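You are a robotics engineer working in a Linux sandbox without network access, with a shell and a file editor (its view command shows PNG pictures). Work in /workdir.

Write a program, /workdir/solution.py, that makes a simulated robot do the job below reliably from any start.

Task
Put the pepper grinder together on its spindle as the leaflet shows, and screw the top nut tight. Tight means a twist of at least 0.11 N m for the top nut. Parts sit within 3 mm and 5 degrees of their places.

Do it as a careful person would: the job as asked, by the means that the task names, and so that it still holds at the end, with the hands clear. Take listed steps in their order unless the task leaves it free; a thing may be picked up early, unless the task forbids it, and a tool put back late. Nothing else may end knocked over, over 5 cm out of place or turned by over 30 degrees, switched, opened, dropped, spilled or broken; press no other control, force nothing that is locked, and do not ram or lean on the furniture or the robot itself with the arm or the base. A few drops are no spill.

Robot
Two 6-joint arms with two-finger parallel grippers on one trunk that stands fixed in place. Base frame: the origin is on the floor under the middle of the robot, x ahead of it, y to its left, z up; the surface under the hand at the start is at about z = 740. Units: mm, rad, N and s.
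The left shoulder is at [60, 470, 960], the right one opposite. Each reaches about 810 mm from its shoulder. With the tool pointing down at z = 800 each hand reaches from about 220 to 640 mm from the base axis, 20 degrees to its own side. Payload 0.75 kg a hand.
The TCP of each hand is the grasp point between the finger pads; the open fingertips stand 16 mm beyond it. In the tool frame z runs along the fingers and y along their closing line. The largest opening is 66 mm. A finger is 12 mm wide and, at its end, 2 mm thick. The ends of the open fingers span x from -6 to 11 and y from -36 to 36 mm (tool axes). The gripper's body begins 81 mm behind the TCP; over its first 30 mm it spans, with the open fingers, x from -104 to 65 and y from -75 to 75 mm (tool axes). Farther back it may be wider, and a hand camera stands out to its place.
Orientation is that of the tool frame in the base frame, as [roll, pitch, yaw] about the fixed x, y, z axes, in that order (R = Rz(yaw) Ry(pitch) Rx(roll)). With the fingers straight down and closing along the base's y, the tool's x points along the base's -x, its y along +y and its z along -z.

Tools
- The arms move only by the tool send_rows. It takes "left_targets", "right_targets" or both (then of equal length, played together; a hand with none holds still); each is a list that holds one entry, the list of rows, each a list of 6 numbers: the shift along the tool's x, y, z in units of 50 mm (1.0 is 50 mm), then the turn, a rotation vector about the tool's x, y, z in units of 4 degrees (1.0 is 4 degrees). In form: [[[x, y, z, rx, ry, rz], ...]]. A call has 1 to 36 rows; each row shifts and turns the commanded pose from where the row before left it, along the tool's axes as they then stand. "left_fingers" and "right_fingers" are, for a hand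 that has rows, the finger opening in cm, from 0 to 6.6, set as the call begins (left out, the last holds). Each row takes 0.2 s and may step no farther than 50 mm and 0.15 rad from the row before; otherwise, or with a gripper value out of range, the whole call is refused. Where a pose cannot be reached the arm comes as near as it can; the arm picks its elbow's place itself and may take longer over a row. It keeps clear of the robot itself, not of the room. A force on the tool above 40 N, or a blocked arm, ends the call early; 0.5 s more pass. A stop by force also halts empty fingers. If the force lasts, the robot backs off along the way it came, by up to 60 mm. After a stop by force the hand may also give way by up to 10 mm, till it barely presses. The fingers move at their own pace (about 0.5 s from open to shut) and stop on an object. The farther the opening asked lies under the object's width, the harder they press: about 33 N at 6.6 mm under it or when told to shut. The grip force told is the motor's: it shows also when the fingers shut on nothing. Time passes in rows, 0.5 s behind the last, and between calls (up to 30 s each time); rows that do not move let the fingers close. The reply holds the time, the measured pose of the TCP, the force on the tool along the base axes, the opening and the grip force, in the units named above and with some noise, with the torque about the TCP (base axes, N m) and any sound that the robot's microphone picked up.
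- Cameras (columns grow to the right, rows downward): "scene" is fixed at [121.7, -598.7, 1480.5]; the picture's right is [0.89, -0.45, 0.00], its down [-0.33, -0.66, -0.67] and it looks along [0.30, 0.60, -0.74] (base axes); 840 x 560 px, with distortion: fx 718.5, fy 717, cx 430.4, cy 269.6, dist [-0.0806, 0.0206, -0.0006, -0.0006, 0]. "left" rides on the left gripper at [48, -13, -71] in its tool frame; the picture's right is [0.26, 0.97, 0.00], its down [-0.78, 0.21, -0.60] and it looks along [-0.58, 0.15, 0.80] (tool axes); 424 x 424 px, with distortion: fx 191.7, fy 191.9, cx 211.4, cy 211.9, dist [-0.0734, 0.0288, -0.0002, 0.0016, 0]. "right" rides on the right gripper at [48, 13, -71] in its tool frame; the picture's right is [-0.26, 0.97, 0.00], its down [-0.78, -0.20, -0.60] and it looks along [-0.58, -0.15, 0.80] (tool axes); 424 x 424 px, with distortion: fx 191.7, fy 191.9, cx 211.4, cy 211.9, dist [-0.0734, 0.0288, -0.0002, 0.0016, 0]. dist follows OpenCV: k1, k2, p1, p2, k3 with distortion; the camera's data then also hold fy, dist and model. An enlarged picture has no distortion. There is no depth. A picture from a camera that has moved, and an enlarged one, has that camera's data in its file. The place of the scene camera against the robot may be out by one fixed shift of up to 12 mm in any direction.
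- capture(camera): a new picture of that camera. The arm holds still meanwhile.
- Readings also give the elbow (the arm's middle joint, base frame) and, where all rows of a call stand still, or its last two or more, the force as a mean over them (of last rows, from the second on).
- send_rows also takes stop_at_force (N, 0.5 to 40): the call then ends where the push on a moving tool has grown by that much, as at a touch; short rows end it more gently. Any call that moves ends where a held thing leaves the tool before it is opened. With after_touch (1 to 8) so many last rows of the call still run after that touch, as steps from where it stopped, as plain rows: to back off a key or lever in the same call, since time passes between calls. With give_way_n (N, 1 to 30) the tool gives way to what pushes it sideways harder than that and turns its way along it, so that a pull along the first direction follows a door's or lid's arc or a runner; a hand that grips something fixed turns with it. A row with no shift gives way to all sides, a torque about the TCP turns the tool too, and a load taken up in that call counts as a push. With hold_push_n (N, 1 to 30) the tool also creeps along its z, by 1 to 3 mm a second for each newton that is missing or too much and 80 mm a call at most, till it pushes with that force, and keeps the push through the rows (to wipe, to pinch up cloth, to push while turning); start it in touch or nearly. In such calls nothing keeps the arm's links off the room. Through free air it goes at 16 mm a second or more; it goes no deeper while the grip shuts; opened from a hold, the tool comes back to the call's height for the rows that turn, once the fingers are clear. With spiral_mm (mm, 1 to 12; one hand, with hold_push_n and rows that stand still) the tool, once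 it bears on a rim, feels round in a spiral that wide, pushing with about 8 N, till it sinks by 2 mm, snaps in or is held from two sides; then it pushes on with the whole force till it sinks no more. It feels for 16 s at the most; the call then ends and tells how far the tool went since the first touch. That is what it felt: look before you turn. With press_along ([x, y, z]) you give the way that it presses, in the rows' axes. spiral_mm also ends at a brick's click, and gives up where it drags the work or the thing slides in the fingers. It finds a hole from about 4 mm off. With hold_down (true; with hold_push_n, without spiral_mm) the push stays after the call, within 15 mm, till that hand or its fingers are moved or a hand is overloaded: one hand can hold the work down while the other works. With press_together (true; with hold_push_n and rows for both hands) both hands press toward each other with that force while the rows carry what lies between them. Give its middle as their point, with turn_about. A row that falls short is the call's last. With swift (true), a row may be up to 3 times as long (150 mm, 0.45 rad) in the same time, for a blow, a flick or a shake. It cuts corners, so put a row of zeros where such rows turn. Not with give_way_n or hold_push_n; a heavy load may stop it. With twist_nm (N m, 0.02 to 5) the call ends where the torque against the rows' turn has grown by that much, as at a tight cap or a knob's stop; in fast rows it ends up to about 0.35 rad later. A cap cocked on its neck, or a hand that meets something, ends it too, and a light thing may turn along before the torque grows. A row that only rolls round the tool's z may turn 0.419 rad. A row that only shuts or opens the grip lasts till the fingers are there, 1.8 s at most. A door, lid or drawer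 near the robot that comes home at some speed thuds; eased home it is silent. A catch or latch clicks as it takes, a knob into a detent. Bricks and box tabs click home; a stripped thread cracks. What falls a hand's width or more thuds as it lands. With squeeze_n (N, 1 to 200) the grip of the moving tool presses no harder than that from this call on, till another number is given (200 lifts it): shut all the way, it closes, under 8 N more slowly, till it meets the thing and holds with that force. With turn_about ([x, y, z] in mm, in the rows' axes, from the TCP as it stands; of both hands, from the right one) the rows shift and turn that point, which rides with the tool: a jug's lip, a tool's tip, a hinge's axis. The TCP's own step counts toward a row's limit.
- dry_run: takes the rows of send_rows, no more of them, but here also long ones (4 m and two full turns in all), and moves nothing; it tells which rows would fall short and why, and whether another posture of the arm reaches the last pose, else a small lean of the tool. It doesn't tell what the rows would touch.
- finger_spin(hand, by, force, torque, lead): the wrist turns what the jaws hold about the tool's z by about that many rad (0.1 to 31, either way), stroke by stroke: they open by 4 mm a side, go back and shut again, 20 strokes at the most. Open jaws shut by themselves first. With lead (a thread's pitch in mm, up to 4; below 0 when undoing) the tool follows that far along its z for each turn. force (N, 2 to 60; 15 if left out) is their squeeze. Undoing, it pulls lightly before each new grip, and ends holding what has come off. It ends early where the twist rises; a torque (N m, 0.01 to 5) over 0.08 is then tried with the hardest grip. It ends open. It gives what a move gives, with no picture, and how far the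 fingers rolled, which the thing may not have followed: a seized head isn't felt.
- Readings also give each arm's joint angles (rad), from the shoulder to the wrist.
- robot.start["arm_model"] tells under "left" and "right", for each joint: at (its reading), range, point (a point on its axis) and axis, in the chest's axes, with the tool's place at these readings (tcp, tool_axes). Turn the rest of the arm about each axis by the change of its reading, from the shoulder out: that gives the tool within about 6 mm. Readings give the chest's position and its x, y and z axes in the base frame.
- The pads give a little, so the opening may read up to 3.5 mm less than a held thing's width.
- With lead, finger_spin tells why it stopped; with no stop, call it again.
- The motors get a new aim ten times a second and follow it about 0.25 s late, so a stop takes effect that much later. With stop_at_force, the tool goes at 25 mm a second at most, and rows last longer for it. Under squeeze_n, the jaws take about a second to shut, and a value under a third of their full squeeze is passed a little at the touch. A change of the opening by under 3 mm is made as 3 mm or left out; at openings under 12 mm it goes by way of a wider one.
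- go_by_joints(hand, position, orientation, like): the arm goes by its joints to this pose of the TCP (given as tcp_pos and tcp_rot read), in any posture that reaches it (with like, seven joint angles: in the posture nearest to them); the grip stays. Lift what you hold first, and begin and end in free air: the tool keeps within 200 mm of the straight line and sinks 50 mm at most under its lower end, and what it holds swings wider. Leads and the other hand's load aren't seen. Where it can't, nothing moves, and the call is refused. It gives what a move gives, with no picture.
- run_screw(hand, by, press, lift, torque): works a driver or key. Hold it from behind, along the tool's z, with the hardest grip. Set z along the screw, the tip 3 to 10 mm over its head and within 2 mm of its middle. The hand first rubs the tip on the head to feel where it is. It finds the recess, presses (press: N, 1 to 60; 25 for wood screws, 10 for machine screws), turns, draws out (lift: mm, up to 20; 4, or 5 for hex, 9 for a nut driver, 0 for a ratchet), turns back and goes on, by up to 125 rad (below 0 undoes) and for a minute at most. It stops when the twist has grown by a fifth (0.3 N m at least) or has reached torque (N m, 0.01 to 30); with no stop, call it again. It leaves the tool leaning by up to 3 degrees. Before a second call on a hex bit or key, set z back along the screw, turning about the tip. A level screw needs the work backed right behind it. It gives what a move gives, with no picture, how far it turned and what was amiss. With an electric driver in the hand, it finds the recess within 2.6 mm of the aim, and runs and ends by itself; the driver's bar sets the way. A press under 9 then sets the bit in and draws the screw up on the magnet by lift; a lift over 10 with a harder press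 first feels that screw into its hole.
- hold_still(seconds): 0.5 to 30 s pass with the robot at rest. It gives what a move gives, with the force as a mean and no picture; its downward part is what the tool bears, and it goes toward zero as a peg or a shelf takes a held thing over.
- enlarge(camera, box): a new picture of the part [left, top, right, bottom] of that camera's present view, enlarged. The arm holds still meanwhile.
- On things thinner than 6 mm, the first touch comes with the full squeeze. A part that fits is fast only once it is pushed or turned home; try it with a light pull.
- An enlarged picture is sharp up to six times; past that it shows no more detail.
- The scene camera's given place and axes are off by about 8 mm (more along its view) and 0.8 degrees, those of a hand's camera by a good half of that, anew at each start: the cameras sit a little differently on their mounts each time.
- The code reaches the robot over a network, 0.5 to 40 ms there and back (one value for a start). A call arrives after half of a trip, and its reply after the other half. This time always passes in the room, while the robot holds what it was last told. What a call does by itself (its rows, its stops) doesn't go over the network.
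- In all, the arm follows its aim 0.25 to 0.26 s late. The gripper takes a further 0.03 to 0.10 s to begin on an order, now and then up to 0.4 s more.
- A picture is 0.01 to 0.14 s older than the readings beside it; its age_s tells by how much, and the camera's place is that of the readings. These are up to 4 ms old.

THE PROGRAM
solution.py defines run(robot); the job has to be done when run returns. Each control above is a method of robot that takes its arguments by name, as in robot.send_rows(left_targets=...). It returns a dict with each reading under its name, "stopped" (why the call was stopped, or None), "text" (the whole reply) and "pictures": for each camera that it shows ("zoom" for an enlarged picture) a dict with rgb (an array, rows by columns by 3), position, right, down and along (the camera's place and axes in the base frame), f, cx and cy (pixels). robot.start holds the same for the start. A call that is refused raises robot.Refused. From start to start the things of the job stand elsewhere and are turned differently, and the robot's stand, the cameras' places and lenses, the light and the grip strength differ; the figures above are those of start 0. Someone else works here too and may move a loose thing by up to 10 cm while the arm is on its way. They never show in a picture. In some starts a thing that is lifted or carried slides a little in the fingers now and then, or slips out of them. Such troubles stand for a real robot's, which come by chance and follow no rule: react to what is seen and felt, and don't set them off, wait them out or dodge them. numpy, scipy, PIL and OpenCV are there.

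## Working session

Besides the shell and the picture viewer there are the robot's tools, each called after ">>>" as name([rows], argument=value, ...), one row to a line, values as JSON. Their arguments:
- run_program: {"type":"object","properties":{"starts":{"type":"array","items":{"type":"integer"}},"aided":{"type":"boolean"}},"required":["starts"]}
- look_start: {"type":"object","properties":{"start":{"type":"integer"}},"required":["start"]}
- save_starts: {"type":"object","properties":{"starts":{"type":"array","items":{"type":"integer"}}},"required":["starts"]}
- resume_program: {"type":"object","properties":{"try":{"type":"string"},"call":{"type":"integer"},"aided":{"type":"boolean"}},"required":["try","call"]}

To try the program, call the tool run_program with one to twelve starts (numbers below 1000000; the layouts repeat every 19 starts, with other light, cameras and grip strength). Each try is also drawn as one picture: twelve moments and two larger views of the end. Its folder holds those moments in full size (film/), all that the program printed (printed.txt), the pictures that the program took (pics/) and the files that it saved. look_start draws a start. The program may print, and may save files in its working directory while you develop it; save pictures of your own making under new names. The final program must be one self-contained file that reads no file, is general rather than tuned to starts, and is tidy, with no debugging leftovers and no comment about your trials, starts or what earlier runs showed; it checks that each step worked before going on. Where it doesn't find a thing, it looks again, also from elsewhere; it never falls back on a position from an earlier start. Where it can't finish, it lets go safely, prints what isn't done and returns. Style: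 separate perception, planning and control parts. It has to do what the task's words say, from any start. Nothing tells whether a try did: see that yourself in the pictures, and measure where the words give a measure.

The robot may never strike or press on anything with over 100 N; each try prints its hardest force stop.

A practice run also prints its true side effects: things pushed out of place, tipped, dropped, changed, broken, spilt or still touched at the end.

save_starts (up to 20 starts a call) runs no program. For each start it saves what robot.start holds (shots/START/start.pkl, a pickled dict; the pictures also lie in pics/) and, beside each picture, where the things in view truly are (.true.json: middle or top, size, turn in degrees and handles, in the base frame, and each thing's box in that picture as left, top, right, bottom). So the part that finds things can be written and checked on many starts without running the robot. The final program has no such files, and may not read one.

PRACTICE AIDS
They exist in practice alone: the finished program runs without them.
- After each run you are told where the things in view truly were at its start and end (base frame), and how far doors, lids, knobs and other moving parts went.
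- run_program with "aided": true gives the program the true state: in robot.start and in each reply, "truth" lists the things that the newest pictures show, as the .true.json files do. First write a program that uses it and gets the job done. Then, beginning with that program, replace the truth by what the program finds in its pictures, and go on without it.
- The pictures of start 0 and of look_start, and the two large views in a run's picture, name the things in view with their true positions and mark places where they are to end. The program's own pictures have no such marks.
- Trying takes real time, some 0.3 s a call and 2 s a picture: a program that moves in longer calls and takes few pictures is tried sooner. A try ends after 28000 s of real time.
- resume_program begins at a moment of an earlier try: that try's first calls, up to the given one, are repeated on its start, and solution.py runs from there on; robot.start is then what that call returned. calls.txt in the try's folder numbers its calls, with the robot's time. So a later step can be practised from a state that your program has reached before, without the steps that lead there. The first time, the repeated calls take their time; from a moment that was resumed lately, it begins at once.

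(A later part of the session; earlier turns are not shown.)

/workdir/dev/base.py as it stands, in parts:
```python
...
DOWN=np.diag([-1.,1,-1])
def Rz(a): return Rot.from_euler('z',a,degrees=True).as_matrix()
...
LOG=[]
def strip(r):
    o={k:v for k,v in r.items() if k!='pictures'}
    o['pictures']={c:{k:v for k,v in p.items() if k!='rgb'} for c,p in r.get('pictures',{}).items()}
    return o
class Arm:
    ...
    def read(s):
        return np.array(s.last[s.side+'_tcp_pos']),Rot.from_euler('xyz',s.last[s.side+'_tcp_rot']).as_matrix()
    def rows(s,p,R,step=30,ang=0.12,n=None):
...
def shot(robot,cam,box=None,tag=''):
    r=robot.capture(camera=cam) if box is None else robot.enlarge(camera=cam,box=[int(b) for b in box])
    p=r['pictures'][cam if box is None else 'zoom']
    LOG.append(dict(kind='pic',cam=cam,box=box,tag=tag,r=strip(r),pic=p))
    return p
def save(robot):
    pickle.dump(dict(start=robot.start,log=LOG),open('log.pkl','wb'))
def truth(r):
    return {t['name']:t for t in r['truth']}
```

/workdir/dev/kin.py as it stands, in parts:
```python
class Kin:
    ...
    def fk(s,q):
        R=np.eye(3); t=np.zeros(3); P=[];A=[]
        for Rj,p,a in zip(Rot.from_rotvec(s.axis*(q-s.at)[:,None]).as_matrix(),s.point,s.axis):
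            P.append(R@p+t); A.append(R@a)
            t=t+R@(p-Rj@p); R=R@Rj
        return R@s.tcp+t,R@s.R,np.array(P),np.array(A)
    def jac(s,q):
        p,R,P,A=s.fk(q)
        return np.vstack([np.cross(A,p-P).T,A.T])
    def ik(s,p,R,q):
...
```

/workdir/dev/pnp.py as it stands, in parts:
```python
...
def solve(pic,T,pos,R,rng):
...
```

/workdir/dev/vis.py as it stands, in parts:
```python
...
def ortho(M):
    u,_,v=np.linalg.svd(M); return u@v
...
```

```bash
cd /workdir; cat > dev/armfit.py <<'EOF'
import pickle,sys
sys.path.insert(0,'dev')
from vis import *
exec(open('dev/kin.py').read())
from scipy.optimize import least_squares
np.set_printoptions(precision=2,suppress=True,linewidth=200)
def torques(K,q):
    p,R,P,A=K.fk(q)
    ms=[((P[1]+P[2])/2*1.0+ (P[2]-P[1])*0.18,0.8,1),((P[2]+P[3])/2,0.32,2),((P[3]+P[4])/2,0.41,3),((P[4]+P[5])/2,0.12,4),(p+R@[-15,0,-115],0.6,5)]
    t=np.zeros(6)
    for c,m,j in ms:
        for i in range(j+1): t[i]+=np.cross(c-P[i],[0,0,-9.81*m])@A[i]/1000
    return t
for s in sys.argv[1:]:
    am,res=pickle.load(open(f'dev/pnp{s}.pkl','rb'))
    for side in('left','right'):
        K=Kin(am[side]); L=[r for r in res if r['side']==side and r['sc']>0.6 and np.degrees(r['sd'][3:]).max()<0.2]
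        chk=[]
        for r in L:
            p=np.array(r['r'][side+'_tcp_pos']); R=Rot.from_euler('xyz',r['r'][side+'_tcp_rot']).as_matrix()
            chk.append(K.fk(r['q'])[0]-p)
            r['mp']=R.T@(r['npos']-p); r['mR']=R.T@r['nR']
        mp=np.array([48,13*(1 if side=='right' else -1),-71.]); mp=np.median([r['mp'] for r in L],0); mR=ortho(np.mean([r['mR'] for r in L],0))
        for r in L:
            R=r['nR']@mR.T; r['qq']=K.ik(r['npos']-R@mp,R,r['q']); r['t']=torques(K,r['qq']); 
            qc=K.ik(r['cmd'][0],r['cmd'][1],r['q']); r['e']=qc-r['qq']
        print('==',s,side,len(L),'fk check',np.abs(chk).max(0),'mount',mp)
        def f(x,mode):
            o=[]
            for r in L:
                q=r['qq']+np.radians(x[:6])
                if mode>=1: q=q+np.radians(x[12:18]*r['t'])
                if mode>=2: q=q+np.radians(x[18:24]*np.tanh(r['t']/0.03))
                if mode>=3: q=q+np.radians(x[24:30]*np.tanh(r['e']/0.001))
                p,R,_,_=K.fk(q); cp=p+R@(mp+x[6:9]); cR=R@Rot.from_rotvec(np.radians(x[9:12])).as_matrix()@mR
                o.append(np.r_[cp-r['pos'],np.degrees(Rot.from_matrix(cR@r['R'].T).as_rotvec())*4])
            return np.r_[np.ravel(o),x[6:9]/8,x[9:12]/1,x[12:]/3]
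        for mode in (0,1,2,3):
            S=least_squares(f,np.zeros(30),args=(mode,),loss='soft_l1',f_scale=0.7,max_nfev=25)
            E=S.fun[:6*len(L)].reshape(-1,6)/[1,1,1,4,4,4]
            print(mode,'med|res|',np.median(np.abs(E),0)*1.48,'off',S.x[:6],'cam',S.x[6:12],'comp',S.x[12:18],'bl',S.x[18:24],'dir',S.x[24:])
        print('torque mean',np.mean([r['t'] for r in L],0),'sd',np.std([r['t'] for r in L],0))
EOF
export OMP_NUM_THREADS=1; time (python3 dev/armfit.py 0 3 > /tmp/a.txt & python3 dev/armfit.py 6 15 > /tmp/b.txt; wait); cat /tmp/a.txt /tmp/b.txt
```

```text
== 0 left 21 fk check [0.68 0.49 0.88] mount [ 47.46 -12.71 -71.06]
0 med|res| [0.93 0.78 0.57 0.16 0.15 0.06] off [ 1.23  0.05  0.12 -2.39 -1.17  0.68] cam [-1.66  7.61 -2.03 -0.37  0.14 -0.05] comp [0. 0. 0. 0. 0. 0.] bl [0. 0. 0. 0. 0. 0.] dir [0. 0. 0. 0. 0. 0.]
1 med|res| [0.86 0.92 0.44 0.18 0.09 0.05] off [ 1.22 -0.35  0.69 -2.39 -1.11  0.68] cam [-1.73  7.52 -1.71 -0.36  0.1  -0.05] comp [-0.    0.05 -0.16  0.33 -0.06  0.  ] bl [0. 0. 0. 0. 0. 0.] dir [0. 0. 0. 0. 0. 0.]
2 med|res| [0.84 0.91 0.44 0.18 0.1  0.04] off [ 1.22 -0.36  0.67 -2.39 -1.07  0.67] cam [-1.77  7.54 -1.73 -0.37  0.09 -0.05] comp [-0.    0.05 -0.16  0.22  0.17 -0.  ] bl [-0.   -0.   -0.    0.03 -0.08 -0.01] dir [0. 0. 0. 0. 0. 0.]
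3 med|res| [0.69 0.96 0.47 0.19 0.12 0.05] off [ 1.24 -0.39  0.32 -2.42 -1.04  0.63] cam [-1.81  7.65 -1.67 -0.39  0.09 -0.05] comp [-0.    0.06 -0.05  0.41  0.26 -0.01] bl [-0.    0.   -0.   -0.   -0.12 -0.21] dir [-0.02 -0.01  0.03 -0.06 -0.02  0.07]
torque mean [ 0.    6.6   3.37 -0.    0.1   0.  ] sd [0.   1.28 0.2  0.14 0.07 0.  ]
== 0 right 17 fk check [0.57 0.56 0.54] mount [ 48.45  13.12 -70.61]
0 med|res| [0.87 0.68 1.   0.22 0.08 0.08] off [-0.88  0.16 -0.19  1.67  0.76 -3.26] cam [ 5.92  1.68 -4.3  -0.32 -0.51 -0.01] comp [0. 0. 0. 0. 0. 0.] bl [0. 0. 0. 0. 0. 0.] dir [0. 0. 0. 0. 0. 0.]
1 med|res| [0.89 0.64 0.81 0.13 0.1  0.08] off [-0.89  0.58 -0.98  1.67  0.73 -3.27] cam [ 5.87  1.69 -4.53 -0.32 -0.53 -0.01] comp [ 0.   -0.06  0.24  0.07 -0.09 -0.02] bl [0. 0. 0. 0. 0. 0.] dir [0. 0. 0. 0. 0. 0.]
2 med|res| [0.99 0.64 0.8  0.12 0.1  0.06] off [-0.89  0.59 -0.89  1.66  0.68 -3.27] cam [ 5.77  1.71 -4.61 -0.33 -0.56 -0.01] comp [ 0.   -0.06  0.22  0.04 -0.16 -0.02] bl [-0.   -0.    0.    0.03  0.07 -0.53] dir [0. 0. 0. 0. 0. 0.]
3 med|res| [1.07 0.67 0.84 0.14 0.12 0.07] off [-0.88  0.57 -0.88  1.68  0.77 -3.28] cam [ 5.82  1.63 -4.53 -0.3  -0.56 -0.01] comp [ 0.   -0.06  0.21 -0.09 -0.55 -0.01] bl [ 0.    0.   -0.    0.01  0.03 -0.3 ] dir [ 0.02  0.02 -0.01  0.06 -0.08  0.01]
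torque mean [ 0.    6.24  3.46  0.04  0.12 -0.  ] sd [0.   1.36 0.14 0.14 0.08 0.  ]
== 3 left 21 fk check [0.53 0.52 0.89] mount [ 48.67 -13.11 -71.31]
0 med|res| [0.98 1.19 1.66 0.13 0.2  0.08] off [-0.5  -0.7   0.7   2.26 -1.4  -0.6 ] cam [ 2.81  2.05  9.48 -0.   -0.33 -0.03] comp [0. 0. 0. 0. 0. 0.] bl [0. 0. 0. 0. 0. 0.] dir [0. 0. 0. 0. 0. 0.]
1 med|res| [1.13 1.22 0.87 0.12 0.23 0.09] off [-0.48 -1.13  0.69  2.27 -1.31 -0.6 ] cam [ 2.26  2.12  9.85 -0.01 -0.47 -0.03] comp [-0.    0.06  0.02  0.95  0.13  0.06] bl [0. 0. 0. 0. 0. 0.] dir [0. 0. 0. 0. 0. 0.]
2 med|res| [1.11 1.25 0.86 0.12 0.22 0.07] off [-0.49 -1.14  0.69  2.27 -1.21 -0.6 ] cam [ 2.28  2.13  9.86 -0.02 -0.46 -0.03] comp [-0.    0.06  0.02  0.93  0.2   0.03] bl [ 0.   -0.   -0.    0.   -0.11  1.25] dir [0. 0. 0. 0. 0. 0.]
3 med|res| [0.85 1.54 0.55 0.13 0.21 0.07] off [-0.48 -1.14  0.95  2.25 -1.37 -0.59] cam [ 2.37  2.   10.03  0.   -0.45 -0.03] comp [ 0.    0.06 -0.06  0.92  0.11  0.03] bl [-0.    0.    0.   -0.    0.05  1.  ] dir [-0.08 -0.    0.08  0.    0.11 -0.03]
torque mean [0.   6.18 3.41 0.02 0.12 0.  ] sd [0.   1.57 0.12 0.14 0.08 0.  ]
== 3 right 20 fk check [0.62 0.6  0.62] mount [ 47.5   12.53 -70.34]
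0 med|res| [0.85 1.7  1.37 0.17 0.2  0.15] off [-1.05 -0.59  0.46  3.91 -0.59  1.26] cam [-0.38 -4.84  2.67 -0.47 -0.52  0.05] comp [0. 0. 0. 0. 0. 0.] bl [0. 0. 0. 0. 0. 0.] dir [0. 0. 0. 0. 0. 0.]
1 med|res| [0.92 1.79 1.08 0.23 0.13 0.17] off [-1.04 -0.8  -0.15  3.91 -0.6   1.26] cam [-0.7  -4.85  2.69 -0.47 -0.57  0.05] comp [-0.    0.03  0.2   0.43  0.17  0.05] bl [0. 0. 0. 0. 0. 0.] dir [0. 0. 0. 0. 0. 0.]
2 med|res| [0.93 1.81 1.09 0.23 0.13 0.14] off [-1.04 -0.8  -0.16  3.92 -0.61  1.25] cam [-0.7  -4.85  2.73 -0.46 -0.58  0.05] comp [0.   0.03 0.2  0.54 0.21 0.03] bl [-0.   -0.   -0.   -0.02  0.02  1.35] dir [0. 0. 0. 0. 0. 0.]
3 med|res| [0.78 1.66 1.01 0.23 0.11 0.14] off [-1.05 -0.81 -0.25  3.93 -0.75  1.23] cam [-0.74 -4.78  2.52 -0.46 -0.59  0.05] comp [-0.    0.03  0.24  0.39  0.18  0.02] bl [ 0.   -0.   -0.    0.05  0.12  0.81] dir [ 0.02 -0.03 -0.02  0.09 -0.02  0.06]
torque mean [ 0.    5.91  3.38  0.04  0.12 -0.  ] sd [0.   1.68 0.19 0.16 0.07 0.  ]
== 6 left 26 fk check [0.54 0.47 0.59] mount [ 48.43 -13.24 -71.22]
0 med|res| [0.9  0.72 0.66 0.12 0.2  0.08] off [ 1.22 -0.27  0.36 -2.23 -1.78  5.09] cam [ 3.97 -0.72 -4.58  0.11  0.16 -0.  ] comp [0. 0. 0. 0. 0. 0.] bl [0. 0. 0. 0. 0. 0.] dir [0. 0. 0. 0. 0. 0.]
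1 med|res| [0.73 0.69 0.38 0.1  0.21 0.08] off [ 1.22 -0.66  1.84 -2.25 -1.74  5.1 ] cam [ 4.3  -0.81 -4.25  0.09  0.33 -0.  ] comp [ 0.    0.05 -0.43 -0.62 -0.52  0.03] bl [0. 0. 0. 0. 0. 0.] dir [0. 0. 0. 0. 0. 0.]
2 med|res| [0.72 0.67 0.39 0.1  0.21 0.08] off [ 1.22 -0.66  1.83 -2.25 -1.84  5.11] cam [ 4.27 -0.81 -4.22  0.09  0.32 -0.  ] comp [ 0.    0.05 -0.43 -0.65 -0.54  0.02] bl [0.   0.   0.   0.02 0.11 0.71] dir [0. 0. 0. 0. 0. 0.]
3 med|res| [0.92 0.56 0.39 0.12 0.2  0.1 ] off [ 1.18 -0.71  1.9  -2.25 -1.84  5.06] cam [ 4.42 -0.95 -3.89  0.08  0.34  0.  ] comp [ 0.    0.05 -0.46 -0.67 -0.71  0.02] bl [-0.   -0.    0.    0.02  0.18  0.69] dir [-0.07 -0.    0.01  0.02 -0.   -0.02]
torque mean [ 0.    6.68  3.48  0.08  0.12 -0.  ] sd [0.   1.37 0.08 0.13 0.07 0.  ]
== 6 right 22 fk check [0.73 0.54 0.74] mount [ 47.68  12.69 -70.41]
0 med|res| [1.12 0.46 0.51 0.14 0.27 0.09] off [-0.42  0.05  0.04  0.73  0.21 -1.38] cam [ 4.03  7.15 -5.65 -0.54  0.06 -0.04] comp [0. 0. 0. 0. 0. 0.] bl [0. 0. 0. 0. 0. 0.] dir [0. 0. 0. 0. 0. 0.]
1 med|res| [1.16 0.46 0.63 0.11 0.27 0.1 ] off [-0.42  0.27 -0.46  0.73  0.18 -1.38] cam [ 3.94  7.15 -5.94 -0.53  0.05 -0.04] comp [-0.   -0.03  0.16  0.01 -0.32  0.02] bl [0. 0. 0. 0. 0. 0.] dir [0. 0. 0. 0. 0. 0.]
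2 med|res| [1.11 0.46 0.59 0.11 0.26 0.1 ] off [-0.42  0.24 -0.62  0.73  0.26 -1.39] cam [ 4.21  7.18 -5.75 -0.53  0.15 -0.04] comp [ 0.   -0.03  0.2   0.41 -0.24  0.01] bl [-0.   -0.   -0.   -0.14 -0.11  0.43] dir [0. 0. 0. 0. 0. 0.]
3 med|res| [0.9  0.39 0.5  0.12 0.31 0.09] off [-0.4   0.28 -1.    0.76  0.27 -1.38] cam [ 4.22  7.05 -5.77 -0.53  0.15 -0.04] comp [ 0.   -0.04  0.32  0.37 -0.16  0.01] bl [ 0.   -0.    0.   -0.12 -0.15  0.43] dir [ 0.03  0.02  0.06 -0.03  0.04  0.06]
torque mean [ 0.    6.19  3.37 -0.02  0.11  0.  ] sd [0.   1.55 0.23 0.17 0.09 0.  ]
== 15 left 7 fk check [0.5  0.41 0.29] mount [ 43.89 -11.53 -64.91]
0 med|res| [1.14 1.36 0.29 0.25 0.12 0.06] off [-0.68  0.18 -0.07  1.47  0.26 -2.94] cam [  8.19  -4.13 -18.92  -0.31  -0.33   0.03] comp [0. 0. 0. 0. 0. 0.] bl [0. 0. 0. 0. 0. 0.] dir [0. 0. 0. 0. 0. 0.]
1 med|res| [0.99 1.49 0.33 0.27 0.07 0.06] off [-0.67  0.11  0.6   1.48  0.29 -2.93] cam [  8.3   -3.98 -18.79  -0.32  -0.33   0.03] comp [ 0.    0.01 -0.2   0.   -0.1  -0.02] bl [0. 0. 0. 0. 0. 0.] dir [0. 0. 0. 0. 0. 0.]
2 med|res| [1.03 1.28 0.32 0.23 0.09 0.06] off [-0.67  0.14  0.78  1.48 -0.22 -2.92] cam [  8.05  -4.05 -18.98  -0.29  -0.42   0.03] comp [-0.    0.01 -0.24 -0.31 -0.51 -0.02] bl [-0.    0.   -0.    0.15  0.61 -0.64] dir [0. 0. 0. 0. 0. 0.]
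3 med|res| [1.03 1.26 0.37 0.21 0.05 0.08] off [-0.66  0.02  0.48  1.45 -0.43 -2.91] cam [  8.28  -3.93 -18.88  -0.27  -0.39   0.03] comp [-0.    0.03 -0.16 -0.66 -0.53 -0.02] bl [ 0.   -0.   -0.    0.18  0.86 -0.61] dir [ 0.02 -0.    0.08  0.09  0.    0.01]
torque mean [ 0.    6.5   3.41 -0.04  0.08  0.  ] sd [0.   1.14 0.16 0.15 0.07 0.  ]
== 15 right 24 fk check [0.65 0.57 0.61] mount [ 48.32  12.1  -70.58]
0 med|res| [1.91 0.97 1.53 0.17 0.14 0.2 ] off [-3.34 -2.67  2.66 10.53 -2.6  -2.17] cam [ 1.48 -2.68  2.93 -0.37 -0.17  0.04] comp [0. 0. 0. 0. 0. 0.] bl [0. 0. 0. 0. 0. 0.] dir [0. 0. 0. 0. 0. 0.]
1 med|res| [2.14 0.96 1.29 0.26 0.15 0.19] off [-3.35 -3.84  3.56 10.53 -2.57 -2.17] cam [ 0.87 -2.63  3.54 -0.34 -0.3   0.03] comp [ 0.    0.15 -0.23  0.94  0.68 -0.04] bl [0. 0. 0. 0. 0. 0.] dir [0. 0. 0. 0. 0. 0.]
2 med|res| [2.12 0.88 1.19 0.22 0.18 0.18] off [-3.36 -3.85  3.7  10.55 -2.78 -2.21] cam [ 1.07 -2.58  3.6  -0.34 -0.22  0.03] comp [-0.    0.15 -0.28  1.99  0.51 -0.03] bl [-0.   -0.   -0.   -0.22  0.19 -1.07] dir [0. 0. 0. 0. 0. 0.]
3 med|res| [2.13 0.77 1.31 0.22 0.2  0.18] off [-3.36 -3.89  3.65 10.41 -3.43 -2.18] cam [ 0.94 -2.44  3.36 -0.38 -0.24  0.03] comp [ 0.    0.16 -0.26  2.07  0.31 -0.02] bl [ 0.    0.    0.   -0.22  0.9  -0.76] dir [0.01 0.01 0.04 0.11 0.11 0.02]
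torque mean [ 0.    6.75  3.47  0.01  0.14 -0.  ] sd [0.   1.08 0.11 0.13 0.08 0.  ]
real	0m17.487s
user	0m32.688s
sys	0m0.096s
```

```bash
cd /workdir; cat > dev/hyst.py <<'EOF'
import pickle,sys
sys.path.insert(0,'dev')
from vis import *
exec(open('dev/kin.py').read())
np.set_printoptions(precision=1,suppress=True,linewidth=200)
def go(path,side,lim=200):
    D=pickle.load(open(path,'rb')); K=Kin(D['start']['arm_model'][side]); prev=None; out=[]
    for l in D['log'][:lim]:
        if l['kind']!='go' or l['side']!=side: continue
        q=np.array(l['r'][side+'_joint angles'])[[0,1,3,4,5,6]]
        qc=K.ik(l['p'],l['R'],q)
        if qc is None: continue
        if prev is not None: out.append((l['tag'],(qc-prev[0])*1000,(q-prev[1])*1000,(qc-q)*1000,q))
        prev=(qc,q)
    return out
for t,a,b,c,q in go('runs/003_start0/log.pkl','right')[:64]: print(t,'dcmd',a,'dq',b,'e',c)
for s in (0,3,6,15):
  for side in('left','right'):
    o=go(f'runs/005_start{s}/log.pkl',side,999); A=np.array([x[1] for x in o]); E=np.array([x[3] for x in o])
    print(s,side,'pos',np.array([np.median(E[A[:,j]>40,j]) for j in range(6)]),'neg',np.array([np.median(E[A[:,j]<-40,j]) for j in range(6)]),'max',E.max(0),'min',E.min(0))
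EOF
python3 dev/hyst.py
```

```text
zero dcmd [ 0. -0.  0. -0. -0.  0.] dq [ 0.  0.  7.  0. -9.  0.] e [ 0.7  7.  -1.4 -1.4  1.5  1.9]
zero dcmd [-0.  0. -0.  0. -0.  0.] dq [0. 0. 1. 0. 0. 0.] e [ 0.7  7.  -2.4 -1.4  1.5  1.9]
zero dcmd [0. 0. 0. 0. 0. 0.] dq [0. 0. 0. 0. 0. 0.] e [ 0.7  7.  -2.4 -1.4  1.5  1.9]
ax0 1 dcmd [-2.3  3.9 -5.5  0.   1.6 -2.3] dq [ 0.  0.  0.  0. -2. -2.] e [-1.6 10.9 -7.9 -1.4  5.1  1.6]
ax0 1 dcmd [-2.3  3.9 -5.5 -0.   1.6 -2.3] dq [-2.  5. -1.  0.  0. -1.] e [ -1.9   9.8 -12.3  -1.4   6.7   0.3]
ax0 1 dcmd [-2.3  3.9 -5.5 -0.   1.6 -2.3] dq [ 0.  4. -4.  0.  0.  0.] e [ -4.1   9.7 -13.9  -1.4   8.3  -2. ]
ax0 1 dcmd [-2.3  3.9 -5.6 -0.   1.6 -2.3] dq [-5.  3. -5.  0.  2. -6.] e [ -1.4  10.6 -14.4  -1.4   8.    1.7]
ax0 1 dcmd [-2.3  3.9 -5.6 -0.   1.7 -2.3] dq [-2.  4. -5.  0.  0.  0.] e [ -1.7  10.5 -15.   -1.4   9.7  -0.5]
ax0 1 dcmd [-2.2  3.9 -5.6 -0.   1.7 -2.2] dq [ 0.  5. -9.  0.  5. -1.] e [ -3.9   9.4 -11.6  -1.4   6.3  -1.7]
ax0 1 dcmd [-2.2  3.9 -5.6  0.   1.7 -2.2] dq [-3.  5. -9.  0.  4. -4.] e [-3.1  8.3 -8.2 -1.4  4.   0. ]
ax0 1 dcmd [-2.2  4.  -5.8 -0.   1.8 -2.2] dq [-2.  4. -5.  0.  1. -2.] e [-3.3  8.3 -9.  -1.4  4.8 -0.2]
ax0 1 dcmd [-2.2  3.9 -5.7  0.   1.7 -2.2] dq [-2.  5. -7.  0.  2. -3.] e [-3.6  7.3 -7.6 -1.4  4.5  0.6]
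ax0 1 dcmd [-2.2  4.  -5.8 -0.   1.8 -2.2] dq [-2.  2. -2.  0.  0. -2.] e [ -3.7   9.3 -11.5  -1.4   6.3   0.4]
ax0 -1 dcmd [ 2.2 -4.   5.8  0.  -1.8  2.2] dq [0. 0. 0. 0. 2. 0.] e [-1.6  5.3 -5.7 -1.4  2.5  2.6]
ax0 -1 dcmd [ 2.2 -4.   5.7 -0.  -1.7  2.2] dq [0. 0. 0. 0. 0. 0.] e [ 0.7  1.3  0.  -1.4  0.8  4.8]
ax0 -1 dcmd [ 2.2 -4.   5.7 -0.  -1.7  2.2] dq [0. 0. 0. 0. 0. 0.] e [ 2.9 -2.6  5.7 -1.4 -0.9  7. ]
ax0 -1 dcmd [ 2.2 -3.9  5.7  0.  -1.7  2.2] dq [2. 0. 6. 0. 0. 2.] e [ 3.1 -6.6  5.4 -1.4 -2.7  7.2]
ax0 -1 dcmd [ 2.3 -3.9  5.6 -0.  -1.7  2.3] dq [ 2.  0.  8.  0. -4.  3.] e [  3.3 -10.5   3.   -1.4  -0.3   6.5]
ax0 -1 dcmd [ 2.3 -3.9  5.6  0.  -1.7  2.3] dq [ 3.  0.  4.  0. -1.  4.] e [  2.6 -14.4   4.6  -1.4  -1.    4.7]
ax0 -1 dcmd [ 2.3 -3.9  5.6  0.  -1.6  2.3] dq [0. 0. 3. 0. 0. 0.] e [  4.9 -18.3   7.1  -1.4  -2.7   7. ]
ax0 -1 dcmd [ 2.3 -3.9  5.5  0.  -1.6  2.3] dq [ 4. -6.  9.  0. -2.  3.] e [  3.1 -16.2   3.7  -1.4  -2.3   6.3]
ax0 -1 dcmd [ 2.3 -3.9  5.5  0.  -1.6  2.3] dq [ 3. -1.  2.  0.  0.  2.] e [  2.4 -19.1   7.1  -1.4  -3.9   6.6]
ax0 -1 dcmd [ 2.3 -3.9  5.4  0.  -1.6  2.3] dq [ 0. -6.  5.  0. -2.  2.] e [  4.7 -17.    7.6  -1.4  -3.5   6.9]
ax1 1 dcmd [ 2.7  3.3 -4.6  0.   1.3  2.7] dq [ 4.  0.  0.  0. -2.  2.] e [  3.5 -13.7   3.   -1.4  -0.1   7.6]
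ax1 1 dcmd [ 2.7  3.3 -4.6  0.   1.4  2.7] dq [3. 0. 0. 0. 0. 3.] e [  3.2 -10.4  -1.6  -1.4   1.2   7.3]
ax1 1 dcmd [ 2.7  3.3 -4.7  0.   1.4  2.7] dq [4. 0. 0. 0. 0. 4.] e [ 1.9 -7.1 -6.3 -1.4  2.6  6. ]
ax1 1 dcmd [ 2.7  3.3 -4.7  0.   1.4  2.7] dq [ 3.  0. -5.  0.  4.  3.] e [ 1.6 -3.8 -6.  -1.4 -0.   5.7]
ax1 1 dcmd [ 2.7  3.3 -4.7  0.   1.4  2.7] dq [ 2.  0. -2.  0.  0.  2.] e [ 2.3 -0.5 -8.7 -1.4  1.4  6.4]
ax1 1 dcmd [ 2.7  3.3 -4.7  0.   1.4  2.7] dq [ 2.  0. -9.  0.  2.  2.] e [ 2.9  2.8 -4.4 -1.4  0.8  7.1]
ax1 1 dcmd [ 2.7  3.3 -4.8 -0.   1.4  2.7] dq [ 2.  0. -5.  0.  1.  3.] e [ 3.6  6.1 -4.2 -1.4  1.2  6.7]
ax1 1 dcmd [ 2.6  3.4 -4.8 -0.   1.5  2.6] dq [ 1.  4. -9.  0.  4.  2.] e [ 5.2  5.5 -0.  -1.4 -1.4  7.4]
ax1 1 dcmd [ 2.6  3.4 -4.9  0.   1.5  2.6] dq [2. 3. 0. 0. 0. 2.] e [ 5.9  5.9 -4.9 -1.4  0.1  8. ]
ax1 1 dcmd [ 2.6  3.4 -4.9  0.   1.5  2.6] dq [ 4.  0. -1.  0.  0.  3.] e [ 4.5  9.3 -8.8 -1.4  1.6  7.6]
ax1 -1 dcmd [-2.6 -3.4  4.9 -0.  -1.5 -2.6] dq [0. 0. 0. 0. 0. 0.] e [ 1.9  5.9 -3.9 -1.4  0.1  5. ]
ax1 -1 dcmd [-2.6 -3.4  4.8  0.  -1.4 -2.6] dq [0. 0. 0. 0. 0. 0.] e [-0.8  2.5  0.9 -1.4 -1.3  2.4]
ax1 -1 dcmd [-2.6 -3.4  4.8  0.  -1.4 -2.6] dq [0. 0. 0. 0. 0. 0.] e [-3.4 -0.8  5.8 -1.4 -2.8 -0.3]
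ax1 -1 dcmd [-2.7 -3.3  4.8 -0.  -1.4 -2.7] dq [-4.  0.  5.  0. -2. -3.] e [-2.1 -4.2  5.5 -1.4 -2.2  0.1]
ax1 -1 dcmd [-2.7 -3.3  4.8 -0.  -1.4 -2.7] dq [-3.  0.  5.  0. -2. -4.] e [-1.7 -7.5  5.3 -1.4 -1.6  1.4]
ax1 -1 dcmd [-2.7 -3.3  4.7 -0.  -1.4 -2.7] dq [-2.  0.  4.  0.  0. -2.] e [ -2.4 -10.8   6.   -1.4  -3.    0.7]
ax1 -1 dcmd [-2.7 -3.3  4.7 -0.  -1.4 -2.7] dq [-4.  0.  3.  0.  0. -3.] e [ -1.1 -14.1   7.7  -1.4  -4.4   1. ]
ax1 -1 dcmd [-2.7 -3.3  4.7 -0.  -1.4 -2.7] dq [-3.  0.  5.  0. -3. -4.] e [ -0.8 -17.4   7.4  -1.4  -2.8   2.3]
ax1 -1 dcmd [-2.7 -3.3  4.6 -0.  -1.4 -2.7] dq [ 0. -1.  6.  0. -2. -1.] e [ -3.5 -19.7   6.   -1.4  -2.1   0.6]
ax1 -1 dcmd [-2.7 -3.3  4.6 -0.  -1.3 -2.7] dq [-5. -4.  1.  0.  0. -4.] e [ -1.3 -19.    9.6  -1.4  -3.5   1.9]
ax2 1 dcmd [-0.  -0.7 -4.1 -0.   4.8  0. ] dq [-2. -2.  4.  0. -2. -2.] e [  0.7 -17.7   1.5  -1.4   3.3   3.9]
ax2 1 dcmd [ 0.  -0.7 -4.1 -0.   4.8  0. ] dq [ 0. -1.  0.  0.  2.  0.] e [  0.7 -17.3  -2.6  -1.4   6.1   3.9]
ax2 1 dcmd [-0.  -0.6 -4.1 -0.   4.8  0. ] dq [ 0. -2.  0.  0.  7.  0.] e [  0.7 -15.9  -6.7  -1.4   3.8   3.9]
ax2 1 dcmd [-0.  -0.6 -4.2 -0.   4.8  0. ] dq [ 0.  0. -5.  0.  5.  0.] e [  0.7 -16.6  -5.9  -1.4   3.6   3.9]
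ax2 1 dcmd [ 0.  -0.6 -4.2 -0.   4.8  0. ] dq [ 0. -2. -2.  0.  4.  0.] e [  0.7 -15.2  -8.1  -1.4   4.4   3.9]
ax2 1 dcmd [ 0.  -0.6 -4.2 -0.   4.8  0. ] dq [ 0.  0. -4.  0.  3.  0.] e [  0.7 -15.7  -8.4  -1.4   6.2   3.9]
ax2 1 dcmd [-0.  -0.5 -4.3 -0.   4.8  0. ] dq [ 0.  0. -5.  0.  6.  0.] e [  0.7 -16.3  -7.6  -1.4   5.    3.9]
ax2 1 dcmd [ 0.  -0.5 -4.3 -0.   4.8  0. ] dq [ 0. -2.  0.  0.  3.  0.] e [  0.7 -14.8 -11.9  -1.4   6.8   3.9]
ax2 1 dcmd [-0.  -0.5 -4.3 -0.   4.8  0. ] dq [ 0.  0. -7.  0.  7.  0.] e [  0.7 -15.3  -9.3  -1.4   4.7   3.9]
ax2 1 dcmd [ 0.  -0.5 -4.4 -0.   4.8  0. ] dq [ 0. -1. -5.  0.  5.  0.] e [  0.7 -14.7  -8.6  -1.4   4.5   3.9]
ax2 -1 dcmd [-0.   0.5  4.4  0.  -4.8 -0. ] dq [ 0.  0. -2.  0.  0.  0.] e [  0.7 -14.3  -2.3  -1.4  -0.3   3.9]
ax2 -1 dcmd [-0.   0.5  4.3  0.  -4.8 -0. ] dq [ 0.  0.  2.  0. -3.  0.] e [  0.7 -13.8   0.1  -1.4  -2.2   3.9]
ax2 -1 dcmd [ 0.   0.5  4.3  0.  -4.8 -0. ] dq [ 0.  0.  0.  0. -4.  0.] e [  0.7 -13.3   4.4  -1.4  -3.    3.9]
ax2 -1 dcmd [-0.   0.5  4.3  0.  -4.8 -0. ] dq [ 0.  0.  3.  0. -3.  0.] e [  0.7 -12.7   5.6  -1.4  -4.8   3.9]
ax2 -1 dcmd [ 0.   0.6  4.2  0.  -4.8 -0. ] dq [ 0.  0.  4.  0. -7.  0.] e [  0.7 -12.2   5.9  -1.4  -2.6   3.9]
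ax2 -1 dcmd [-0.   0.6  4.3  0.  -4.8 -0. ] dq [ 0.  0.  5.  0. -4.  0.] e [  0.7 -11.6   5.2  -1.4  -3.4   3.9]
ax2 -1 dcmd [ 0.   0.6  4.1 -0.  -4.8  0. ] dq [ 0. -2.  2.  0. -5.  0.] e [ 0.7 -9.   7.3 -1.4 -3.2  3.9]
ax2 -1 dcmd [-0.   0.6  4.1  0.  -4.8 -0. ] dq [ 0.  0.  7.  0. -5.  0.] e [ 0.7 -8.3  4.4 -1.4 -3.   3.9]
ax2 -1 dcmd [ 0.   0.7  4.1 -0.  -4.8 -0. ] dq [ 0.  0.  0.  0. -4.  0.] e [ 0.7 -7.6  8.5 -1.4 -3.7  3.9]
ax2 -1 dcmd [-0.   0.7  4.1  0.  -4.8 -0. ] dq [ 0.  0.  7.  0. -5.  0.] e [ 0.7 -7.   5.6 -1.4 -3.5  3.9]
above dcmd [ -38.2  -73.9  238.8   -0.  -164.8  -38.3] dq [ -35.  -70.  241.    0. -164.  -33.] e [ -2.5 -10.9   3.4  -1.4  -4.3  -1.4]
0 left pos [ 2.   7.8  3.9 -5.7  4.7  5. ] neg [  2.9 -13.   -8.9  -4.6  -0.6   0.6] max [10.6 15.  17.1  3.6 12.8 26.3] min [ -3.9 -24.8 -21.5 -33.   -9.   -4.4]
0 right pos [-0.8  4.8  9.7  2.6  1.5  5.4] neg [ -0.1 -14.2  -2.3  -2.4  -4.5  -4.1] max [ 9.4 13.7 19.4 12.8 10.1 12.6] min [ -6.8 -29.9 -18.2 -10.8 -14.9 -13.6]
3 left pos [ 0.9 11.8  0.3 -0.   5.1  3.6] neg [ -0.1 -11.1 -15.    0.    1.8  -2.8] max [ 7.1 16.2 12.1  8.6 10.4  7.2] min [ -2.3 -21.1 -25.6 -15.2  -7.5 -13.7]
3 right pos [-0.1  7.5  4.9  8.5  1.   0.1] neg [-0.5 -7.1 -7.  -2.5 -6.7 -5.7] max [ 7.2 13.8 13.6 14.5  7.6  6.3] min [ -7.7 -25.6 -15.8  -8.8 -14.1 -12.7]
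6 left pos [-0.3  6.6  3.5  4.1 -1.5  2.9] neg [  2.2 -12.3  -8.7   1.4  -1.2  -3.3] max [ 6.7 19.7 21.4 11.  20.4 13.8] min [ -9.8 -21.1 -40.1  -8.8 -22.6 -11.3]
6 right pos [-0.4  8.8  2.7  3.4  2.2  3.8] neg [ -1.   -5.7 -10.4   0.5  -5.6  -3.3] max [ 9.4 15.  31.3 12.9 14.3 19.6] min [-11.7 -24.2 -22.4 -11.8 -22.2 -13.1]
15 left pos [-2.1  9.8  2.6 -1.3  3.2  6.5] neg [  0.2  -5.6 -10.3  -7.   -0.6   1.2] max [14.1 23.4 10.7  2.7 15.8 25.5] min [ -9.6 -16.5 -26.9 -28.8 -13.  -13.8]
15 right pos [ 0.8  5.6  5.6 11.6  4.3  2.1] neg [ -1.3 -13.2  -6.5   5.6  -5.   -2.1] max [16.  20.4 35.3 15.2 10.8 15.1] min [ -8.2 -29.7 -27.   -8.9 -20.2 -10.2]
```

```bash
cd /workdir; cat > dev/arm.py <<'EOF'
def rotvec(R): return Rot.from_matrix(R).as_rotvec()
def turn(v): return Rot.from_rotvec(v).as_matrix()
class Arm2:
    def __init__(s,robot,side,off=np.zeros(6)):
        s.robot,s.side=robot,side; s.K=Kin(robot.start['arm_model'][side]); s.off=np.radians(off)
        s.lag=np.array([[-2.5,-16,-8,-3,-3,-3.],[2.5,8,6,3,4,4]])/1000
        s.take(robot.start); s.aim=s.q.copy()
    def take(s,r):
        s.last=r; q=np.array(r[s.side+'_joint angles'])[[0,1,3,4,5,6]]
        p,R,_,_=s.K.fk(q); J=s.K.jac(q)[:3]
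        s.q=q+np.linalg.solve(J.T@J/0.1**2+np.eye(6)/0.0003**2,J.T@(np.array(r[s.side+'_tcp_pos'])-p)/0.1**2)
    def pose(s): return s.K.fk(s.q+s.off)[:2]
    def send(s,qs,fingers=None,still=0,tag='',**kw):
        p0,R0=s.K.fk(s.aim)[:2]; rows=[]
        for q in qs:
            p,R=s.K.fk(q)[:2]
            rows.append([float(v) for v in np.r_[R0.T@(p-p0)/50,np.degrees(rotvec(R0.T@R))/4]]); p0,R0=p,R
        rows+=[[0.]*6]*still
        a={s.side+'_targets':[rows]}
        if fingers is not None: a[s.side+'_fingers']=fingers/10
        r=s.robot.send_rows(**a,**kw); s.take(r)
        if len(qs): s.aim=qs[-1]
        LOG.append(dict(kind='go',side=s.side,aim=s.aim,q=s.q,tag=tag,r=strip(r)))
        if r['stopped']: print('STOP',r['stopped'])
        return r
    def line(s,p,R=None,step=35,**kw):
        p0,R0=s.pose(); R=R0 if R is None else R; p=np.array(p,float); rv=rotvec(R0.T@R)
        n=int(max(1,np.ceil(np.linalg.norm(p-p0)/step),np.ceil(np.linalg.norm(rv)/0.11)))
        fs=np.linspace(0,1,n+1)[1:]
        if n>1 and step>8: fs=np.r_[fs[:-1],1-.4/n,1-.1/n,1]
        q=s.q+s.off; qs=[]; e=s.aim-s.q
        for f in fs:
            qn=s.K.ik(p0+(p-p0)*f,R0@turn(rv*f),q)
            if qn is None: raise RuntimeError('ik')
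            d=qn-q; e=np.where(d>2e-4,s.lag[1],np.where(d<-2e-4,s.lag[0],e)); q=qn
            qs.append(q-s.off+e)
        return s.send(qs,**kw)
    def settle(s,p,R,tol=0.5,ztol=1.0,n=8,verbose=True):
        W=np.array([1,1,tol/ztol,60,60,30.])
        for i in range(n+1):
            pp,RR=s.pose(); err=np.r_[p-pp,rotvec(R@RR.T)]
            if verbose: print('   settle',i,err[:3],np.degrees(err[3:]),'e',(s.aim-s.q)*1000)
            if np.linalg.norm(err[:2])<tol and abs(err[2])<ztol and np.abs(err[3:5]).max()<0.012: return True
            if i==n: return False
            J=s.K.jac(s.q+s.off)*W[:,None]; best=None
            for m in range(1,64):
                k=np.array([m>>j&1 for j in range(6)],bool)
                d=np.zeros(6); d[k]=np.linalg.lstsq(J[:,k],err*W,rcond=None)[0]
                c=((J@d-err*W)**2).sum()+((J[:,k]*0.0012)**2).sum()
                if best is None or c<best[0]: best=(c,d,k)
            _,d,k=best; q0=s.q.copy(); up=(d>0).astype(int); j=np.arange(6)
            aim=np.where(k,s.q+d+s.lag[up,j],s.aim)
            s.send([aim],tag='settle')
            miss=np.where(k,q0+d-s.q,0)
            s.lag[up,j]+=np.clip(miss*0.6,-.003,.003)
EOF
cat > dev/e4.py <<'EOF'
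def run(robot):
    T=truth(robot.start)
    def tr(n,cam='scene'):
        shot(robot,cam); t=truth(LOG[-1]['r']).get(n); print('   truth',n,t and (t['centre'],t['tilt'],t['yaw'])); return t
    a=Arm2(robot,'right',[-1.05,-0.59,0.46,3.91,-0.59,1.26])
    b=Arm2(robot,'left',[-0.5,-0.7,0.7,2.26,-1.4,-0.6])
    b.line([250,420,1050],DOWN)
    R=Rz(30)@DOWN
    f=np.array(T['pepper grinder foot']['centre'][:2])
    a.line(np.r_[f,960],R); a.settle(np.r_[f,960],R); shot(robot,'right')
    a.line(np.r_[f,870],R,fingers=30); a.settle(np.r_[f,870],R); shot(robot,'right')
    r=a.send([],fingers=0,still=4); print(r['text']); tr('pepper grinder foot','right')
    a.line(np.r_[f,920],R); print(a.last['text']); tr('pepper grinder foot','right')
    g=np.array([440,-200.]); a.line(np.r_[g,920],R); tr('pepper grinder foot','right')
    a.line(np.r_[g,876],R); a.line(np.r_[g,868],R,step=4); print(a.pose()[0]); a.send([],fingers=30,still=3); a.line(np.r_[g,960],R)
    t=tr('pepper grinder foot','right'); g=np.array(t['centre'][:2])
    c=np.array(T['cone burr']['centre'][:2])
    a.line(np.r_[c,960],R,fingers=45); a.line(np.r_[c,820],R); a.settle(np.r_[c,820],R); shot(robot,'right')
    a.line(np.r_[c,759],R,step=15); a.settle(np.r_[c,759],R); shot(robot,'right');shot(robot,'right',[160,130,260,230])
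    r=a.send([],fingers=0,still=4); print(r['right_opening'],r['right_finger_force']); tr('cone burr','right'); shot(robot,'right',[160,130,260,230])
    a.line(np.r_[c,960],R); t=tr('cone burr','right'); print(a.pose()[0]);shot(robot,'right',[160,130,260,230])
    a.line(np.r_[g,950],R); a.settle(np.r_[g,950],R); t=tr('cone burr','right');shot(robot,'right',[160,130,260,230])
    d=np.array(t['centre'])-a.pose()[0]; print('in hand',d)
    p=np.r_[g,907+9+3]-d; a.line(p,R,step=8); a.settle(p,R); tr('cone burr','right');shot(robot,'right',[160,130,260,230])
    for dz in (4,8,12,20,30,45,60,70,76,82):
        a.line(p-[0,0,dz],R,step=4); print(dz,a.pose()[0]-p,a.last['right_contact_force']); tr('cone burr','right'); t=truth(LOG[-1]['r'])['pepper grinder foot']; print('    foot',t['centre'],t['tilt'])
    r=a.send([],fingers=45,still=4); print(r['text']); tr('cone burr','right')
    a.line(np.r_[g,960],R); tr('cone burr','right')
    save(robot)
EOF
cat dev/base.py dev/kin.py dev/arm.py dev/e4.py > solution.py
```

```text
(no output)
```

>>> run_program(starts=[3], aided=true)

```text
start 3: the program ran to its end; ended at 65 s after 83 calls; force stops 0; side effects: none; picture: runs/006_start3/film.png
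truly, at the start (base frame, mm): pepper grinder foot middle [451.0, -107.0, 823.0], turned 143.0 degrees; cone burr middle [337.0, -277.0, 749.0], turned -127.0 degrees; ring burr middle [452.0, 137.0, 748.0], turned -158.0 degrees; spindle bush middle [345.0, -21.0, 752.0], turned -116.0 degrees; pepper grinder barrel middle [332.0, 124.0, 787.0], turned -81.0 degrees; spindle guide middle [342.0, -117.0, 747.0], turned 50.0 degrees; pepper grinder head middle [408.0, 24.0, 756.0], turned 157.0 degrees; brass collar middle [479.0, -4.0, 744.0], turned 5.0 degrees; top nut middle [428.0, -315.0, 750.0], turned -94.0 degrees; leaflet middle [674.0, -115.0, 873.0], turned -90.0 degrees; leaflet middle [666.0, 310.0, 873.0], turned 90.0 degrees
truly, at the end (base frame, mm): pepper grinder foot middle [442.0, -200.0, 823.0], turned 142.0 degrees; cone burr middle [567.0, -159.0, 750.0], turned 2.0 degrees; ring burr middle [452.0, 137.0, 748.0], turned -158.0 degrees; spindle bush middle [345.0, -21.0, 752.0], turned -116.0 degrees; pepper grinder barrel middle [332.0, 124.0, 787.0], turned -81.0 degrees; spindle guide middle [342.0, -117.0, 747.0], turned 50.0 degrees; pepper grinder head middle [408.0, 24.0, 756.0], turned 157.0 degrees; brass collar middle [479.0, -4.0, 744.0], turned 5.0 degrees; top nut middle [428.0, -315.0, 750.0], turned -94.0 degrees; leaflet middle [674.0, -115.0, 873.0], turned -90.0 degrees
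]
   settle 6 [0.22 0.74 1.73] [ 0.63 -0.04  0.02] e [ -0.1  -25.96   6.96  -0.47  -8.41  -2.86]
   settle 7 [0.3  0.29 0.75] [ 0.38 -0.05  0.11] e [  0.55 -26.35   7.24   0.03  -9.78  -2.06]
   truth cone burr ([442.0, -201.0, 918.0], 0, -127.0)
4 [ 0.75  1.26 -2.24] [-4.6, -1.7, 4.8]
   truth cone burr ([443.0, -199.0, 916.0], 0, -127.0)
    foot [442.0, -200.0, 823.0] 0
8 [ 2.84  2.1  -1.96] [3.8, 3.4, 13.7]
   truth cone burr ([445.0, -198.0, 916.0], 1, -127.0)
    foot [443.0, -200.0, 824.0] 1
12 [ 3.81  3.09 -1.89] [2.5, 2.4, 17.1]
   truth cone burr ([446.0, -197.0, 917.0], 2, -127.0)
    foot [443.0, -199.0, 824.0] 1
20 [ 5.01  4.22 -4.19] [-2.7, -1.1, 19.3]
   truth cone burr ([448.0, -196.0, 916.0], 8, -127.0)
    foot [443.0, -199.0, 824.0] 1
30 [  6.36   3.62 -10.67] [-0.2, 0.9, 22.3]
   truth cone burr ([451.0, -195.0, 914.0], 27, -125.0)
    foot [444.0, -199.0, 824.0] 1
45 [  1.56   0.08 -45.31] [0.7, 0.0, 3.8]
   truth cone burr ([452.0, -196.0, 882.0], 73, -89.0)
    foot [440.0, -201.0, 824.0] 1
60 [  1.82   0.24 -59.57] [2.2, 1.2, 4.0]
   truth cone burr ([452.0, -196.0, 868.0], 73, -89.0)
    foot [440.0, -201.0, 824.0] 1
70 [  1.99   0.41 -69.18] [2.0, 1.9, 4.1]
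   truth cone burr ([452.0, -195.0, 858.0], 73, -89.0)
    foot [440.0, -201.0, 824.0] 2
76 [  1.26   0.81 -75.58] [1.3, 0.7, 3.8]
   truth cone burr ([452.0, -195.0, 852.0], 73, -89.0)
    foot [440.0, -201.0, 824.0] 2
82 [  1.84   1.19 -81.96] [1.5, 1.2, 4.1]
   truth cone burr ([452.0, -195.0, 845.0], 73, -89.0)
    foot [440.0, -201.0, 824.0] 2
time_s: 62.8
left_tcp_pos: [245.3, 428.7, 1051.3]
left_tcp_rot: [3.114, -0.005, -3.141]
left_contact_force: [0.9, -1.2, -0.1]
left_mean force: [0.79, -0.38, -0.01]
left_torque: [0.0, 0.0, 0.0]
left_opening: 65.9
left_finger_force: 0.1
left_joint angles: [0.246, -0.555, 0.0, 2.11, -0.024, 1.599, 0.243]
left_elbow: [-43.9, 495.8, 1246.4]
right_tcp_pos: [445.1, -199.9, 842.6]
right_tcp_rot: [-3.083, -0.002, -2.543]
right_contact_force: [-0.2, -0.1, 3.7]
right_mean force: [-0.27, 0.28, 3.66]
right_torque: [-0.11, -0.01, 0.07]
right_opening: 45.0
right_finger_force: 0.1
right_joint angles: [0.637, 0.548, 0.0, 1.518, -0.068, 1.079, 0.07]
right_elbow: [227.1, -347.1, 1184.9]
right joints allow a turn about the tool's z of: [2.967, -3.142]
chest position: [-0.1, 0.2, 960.1]
chest axes: [[1.0, 0.0, 0.0], [0.0, 1.0, 0.0], [0.0, 0.0, 1.0]]
   truth cone burr ([567.0, -159.0, 750.0], 90, 2.0)
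   truth cone burr ([567.0, -159.0, 750.0], 90, 2.0)
```

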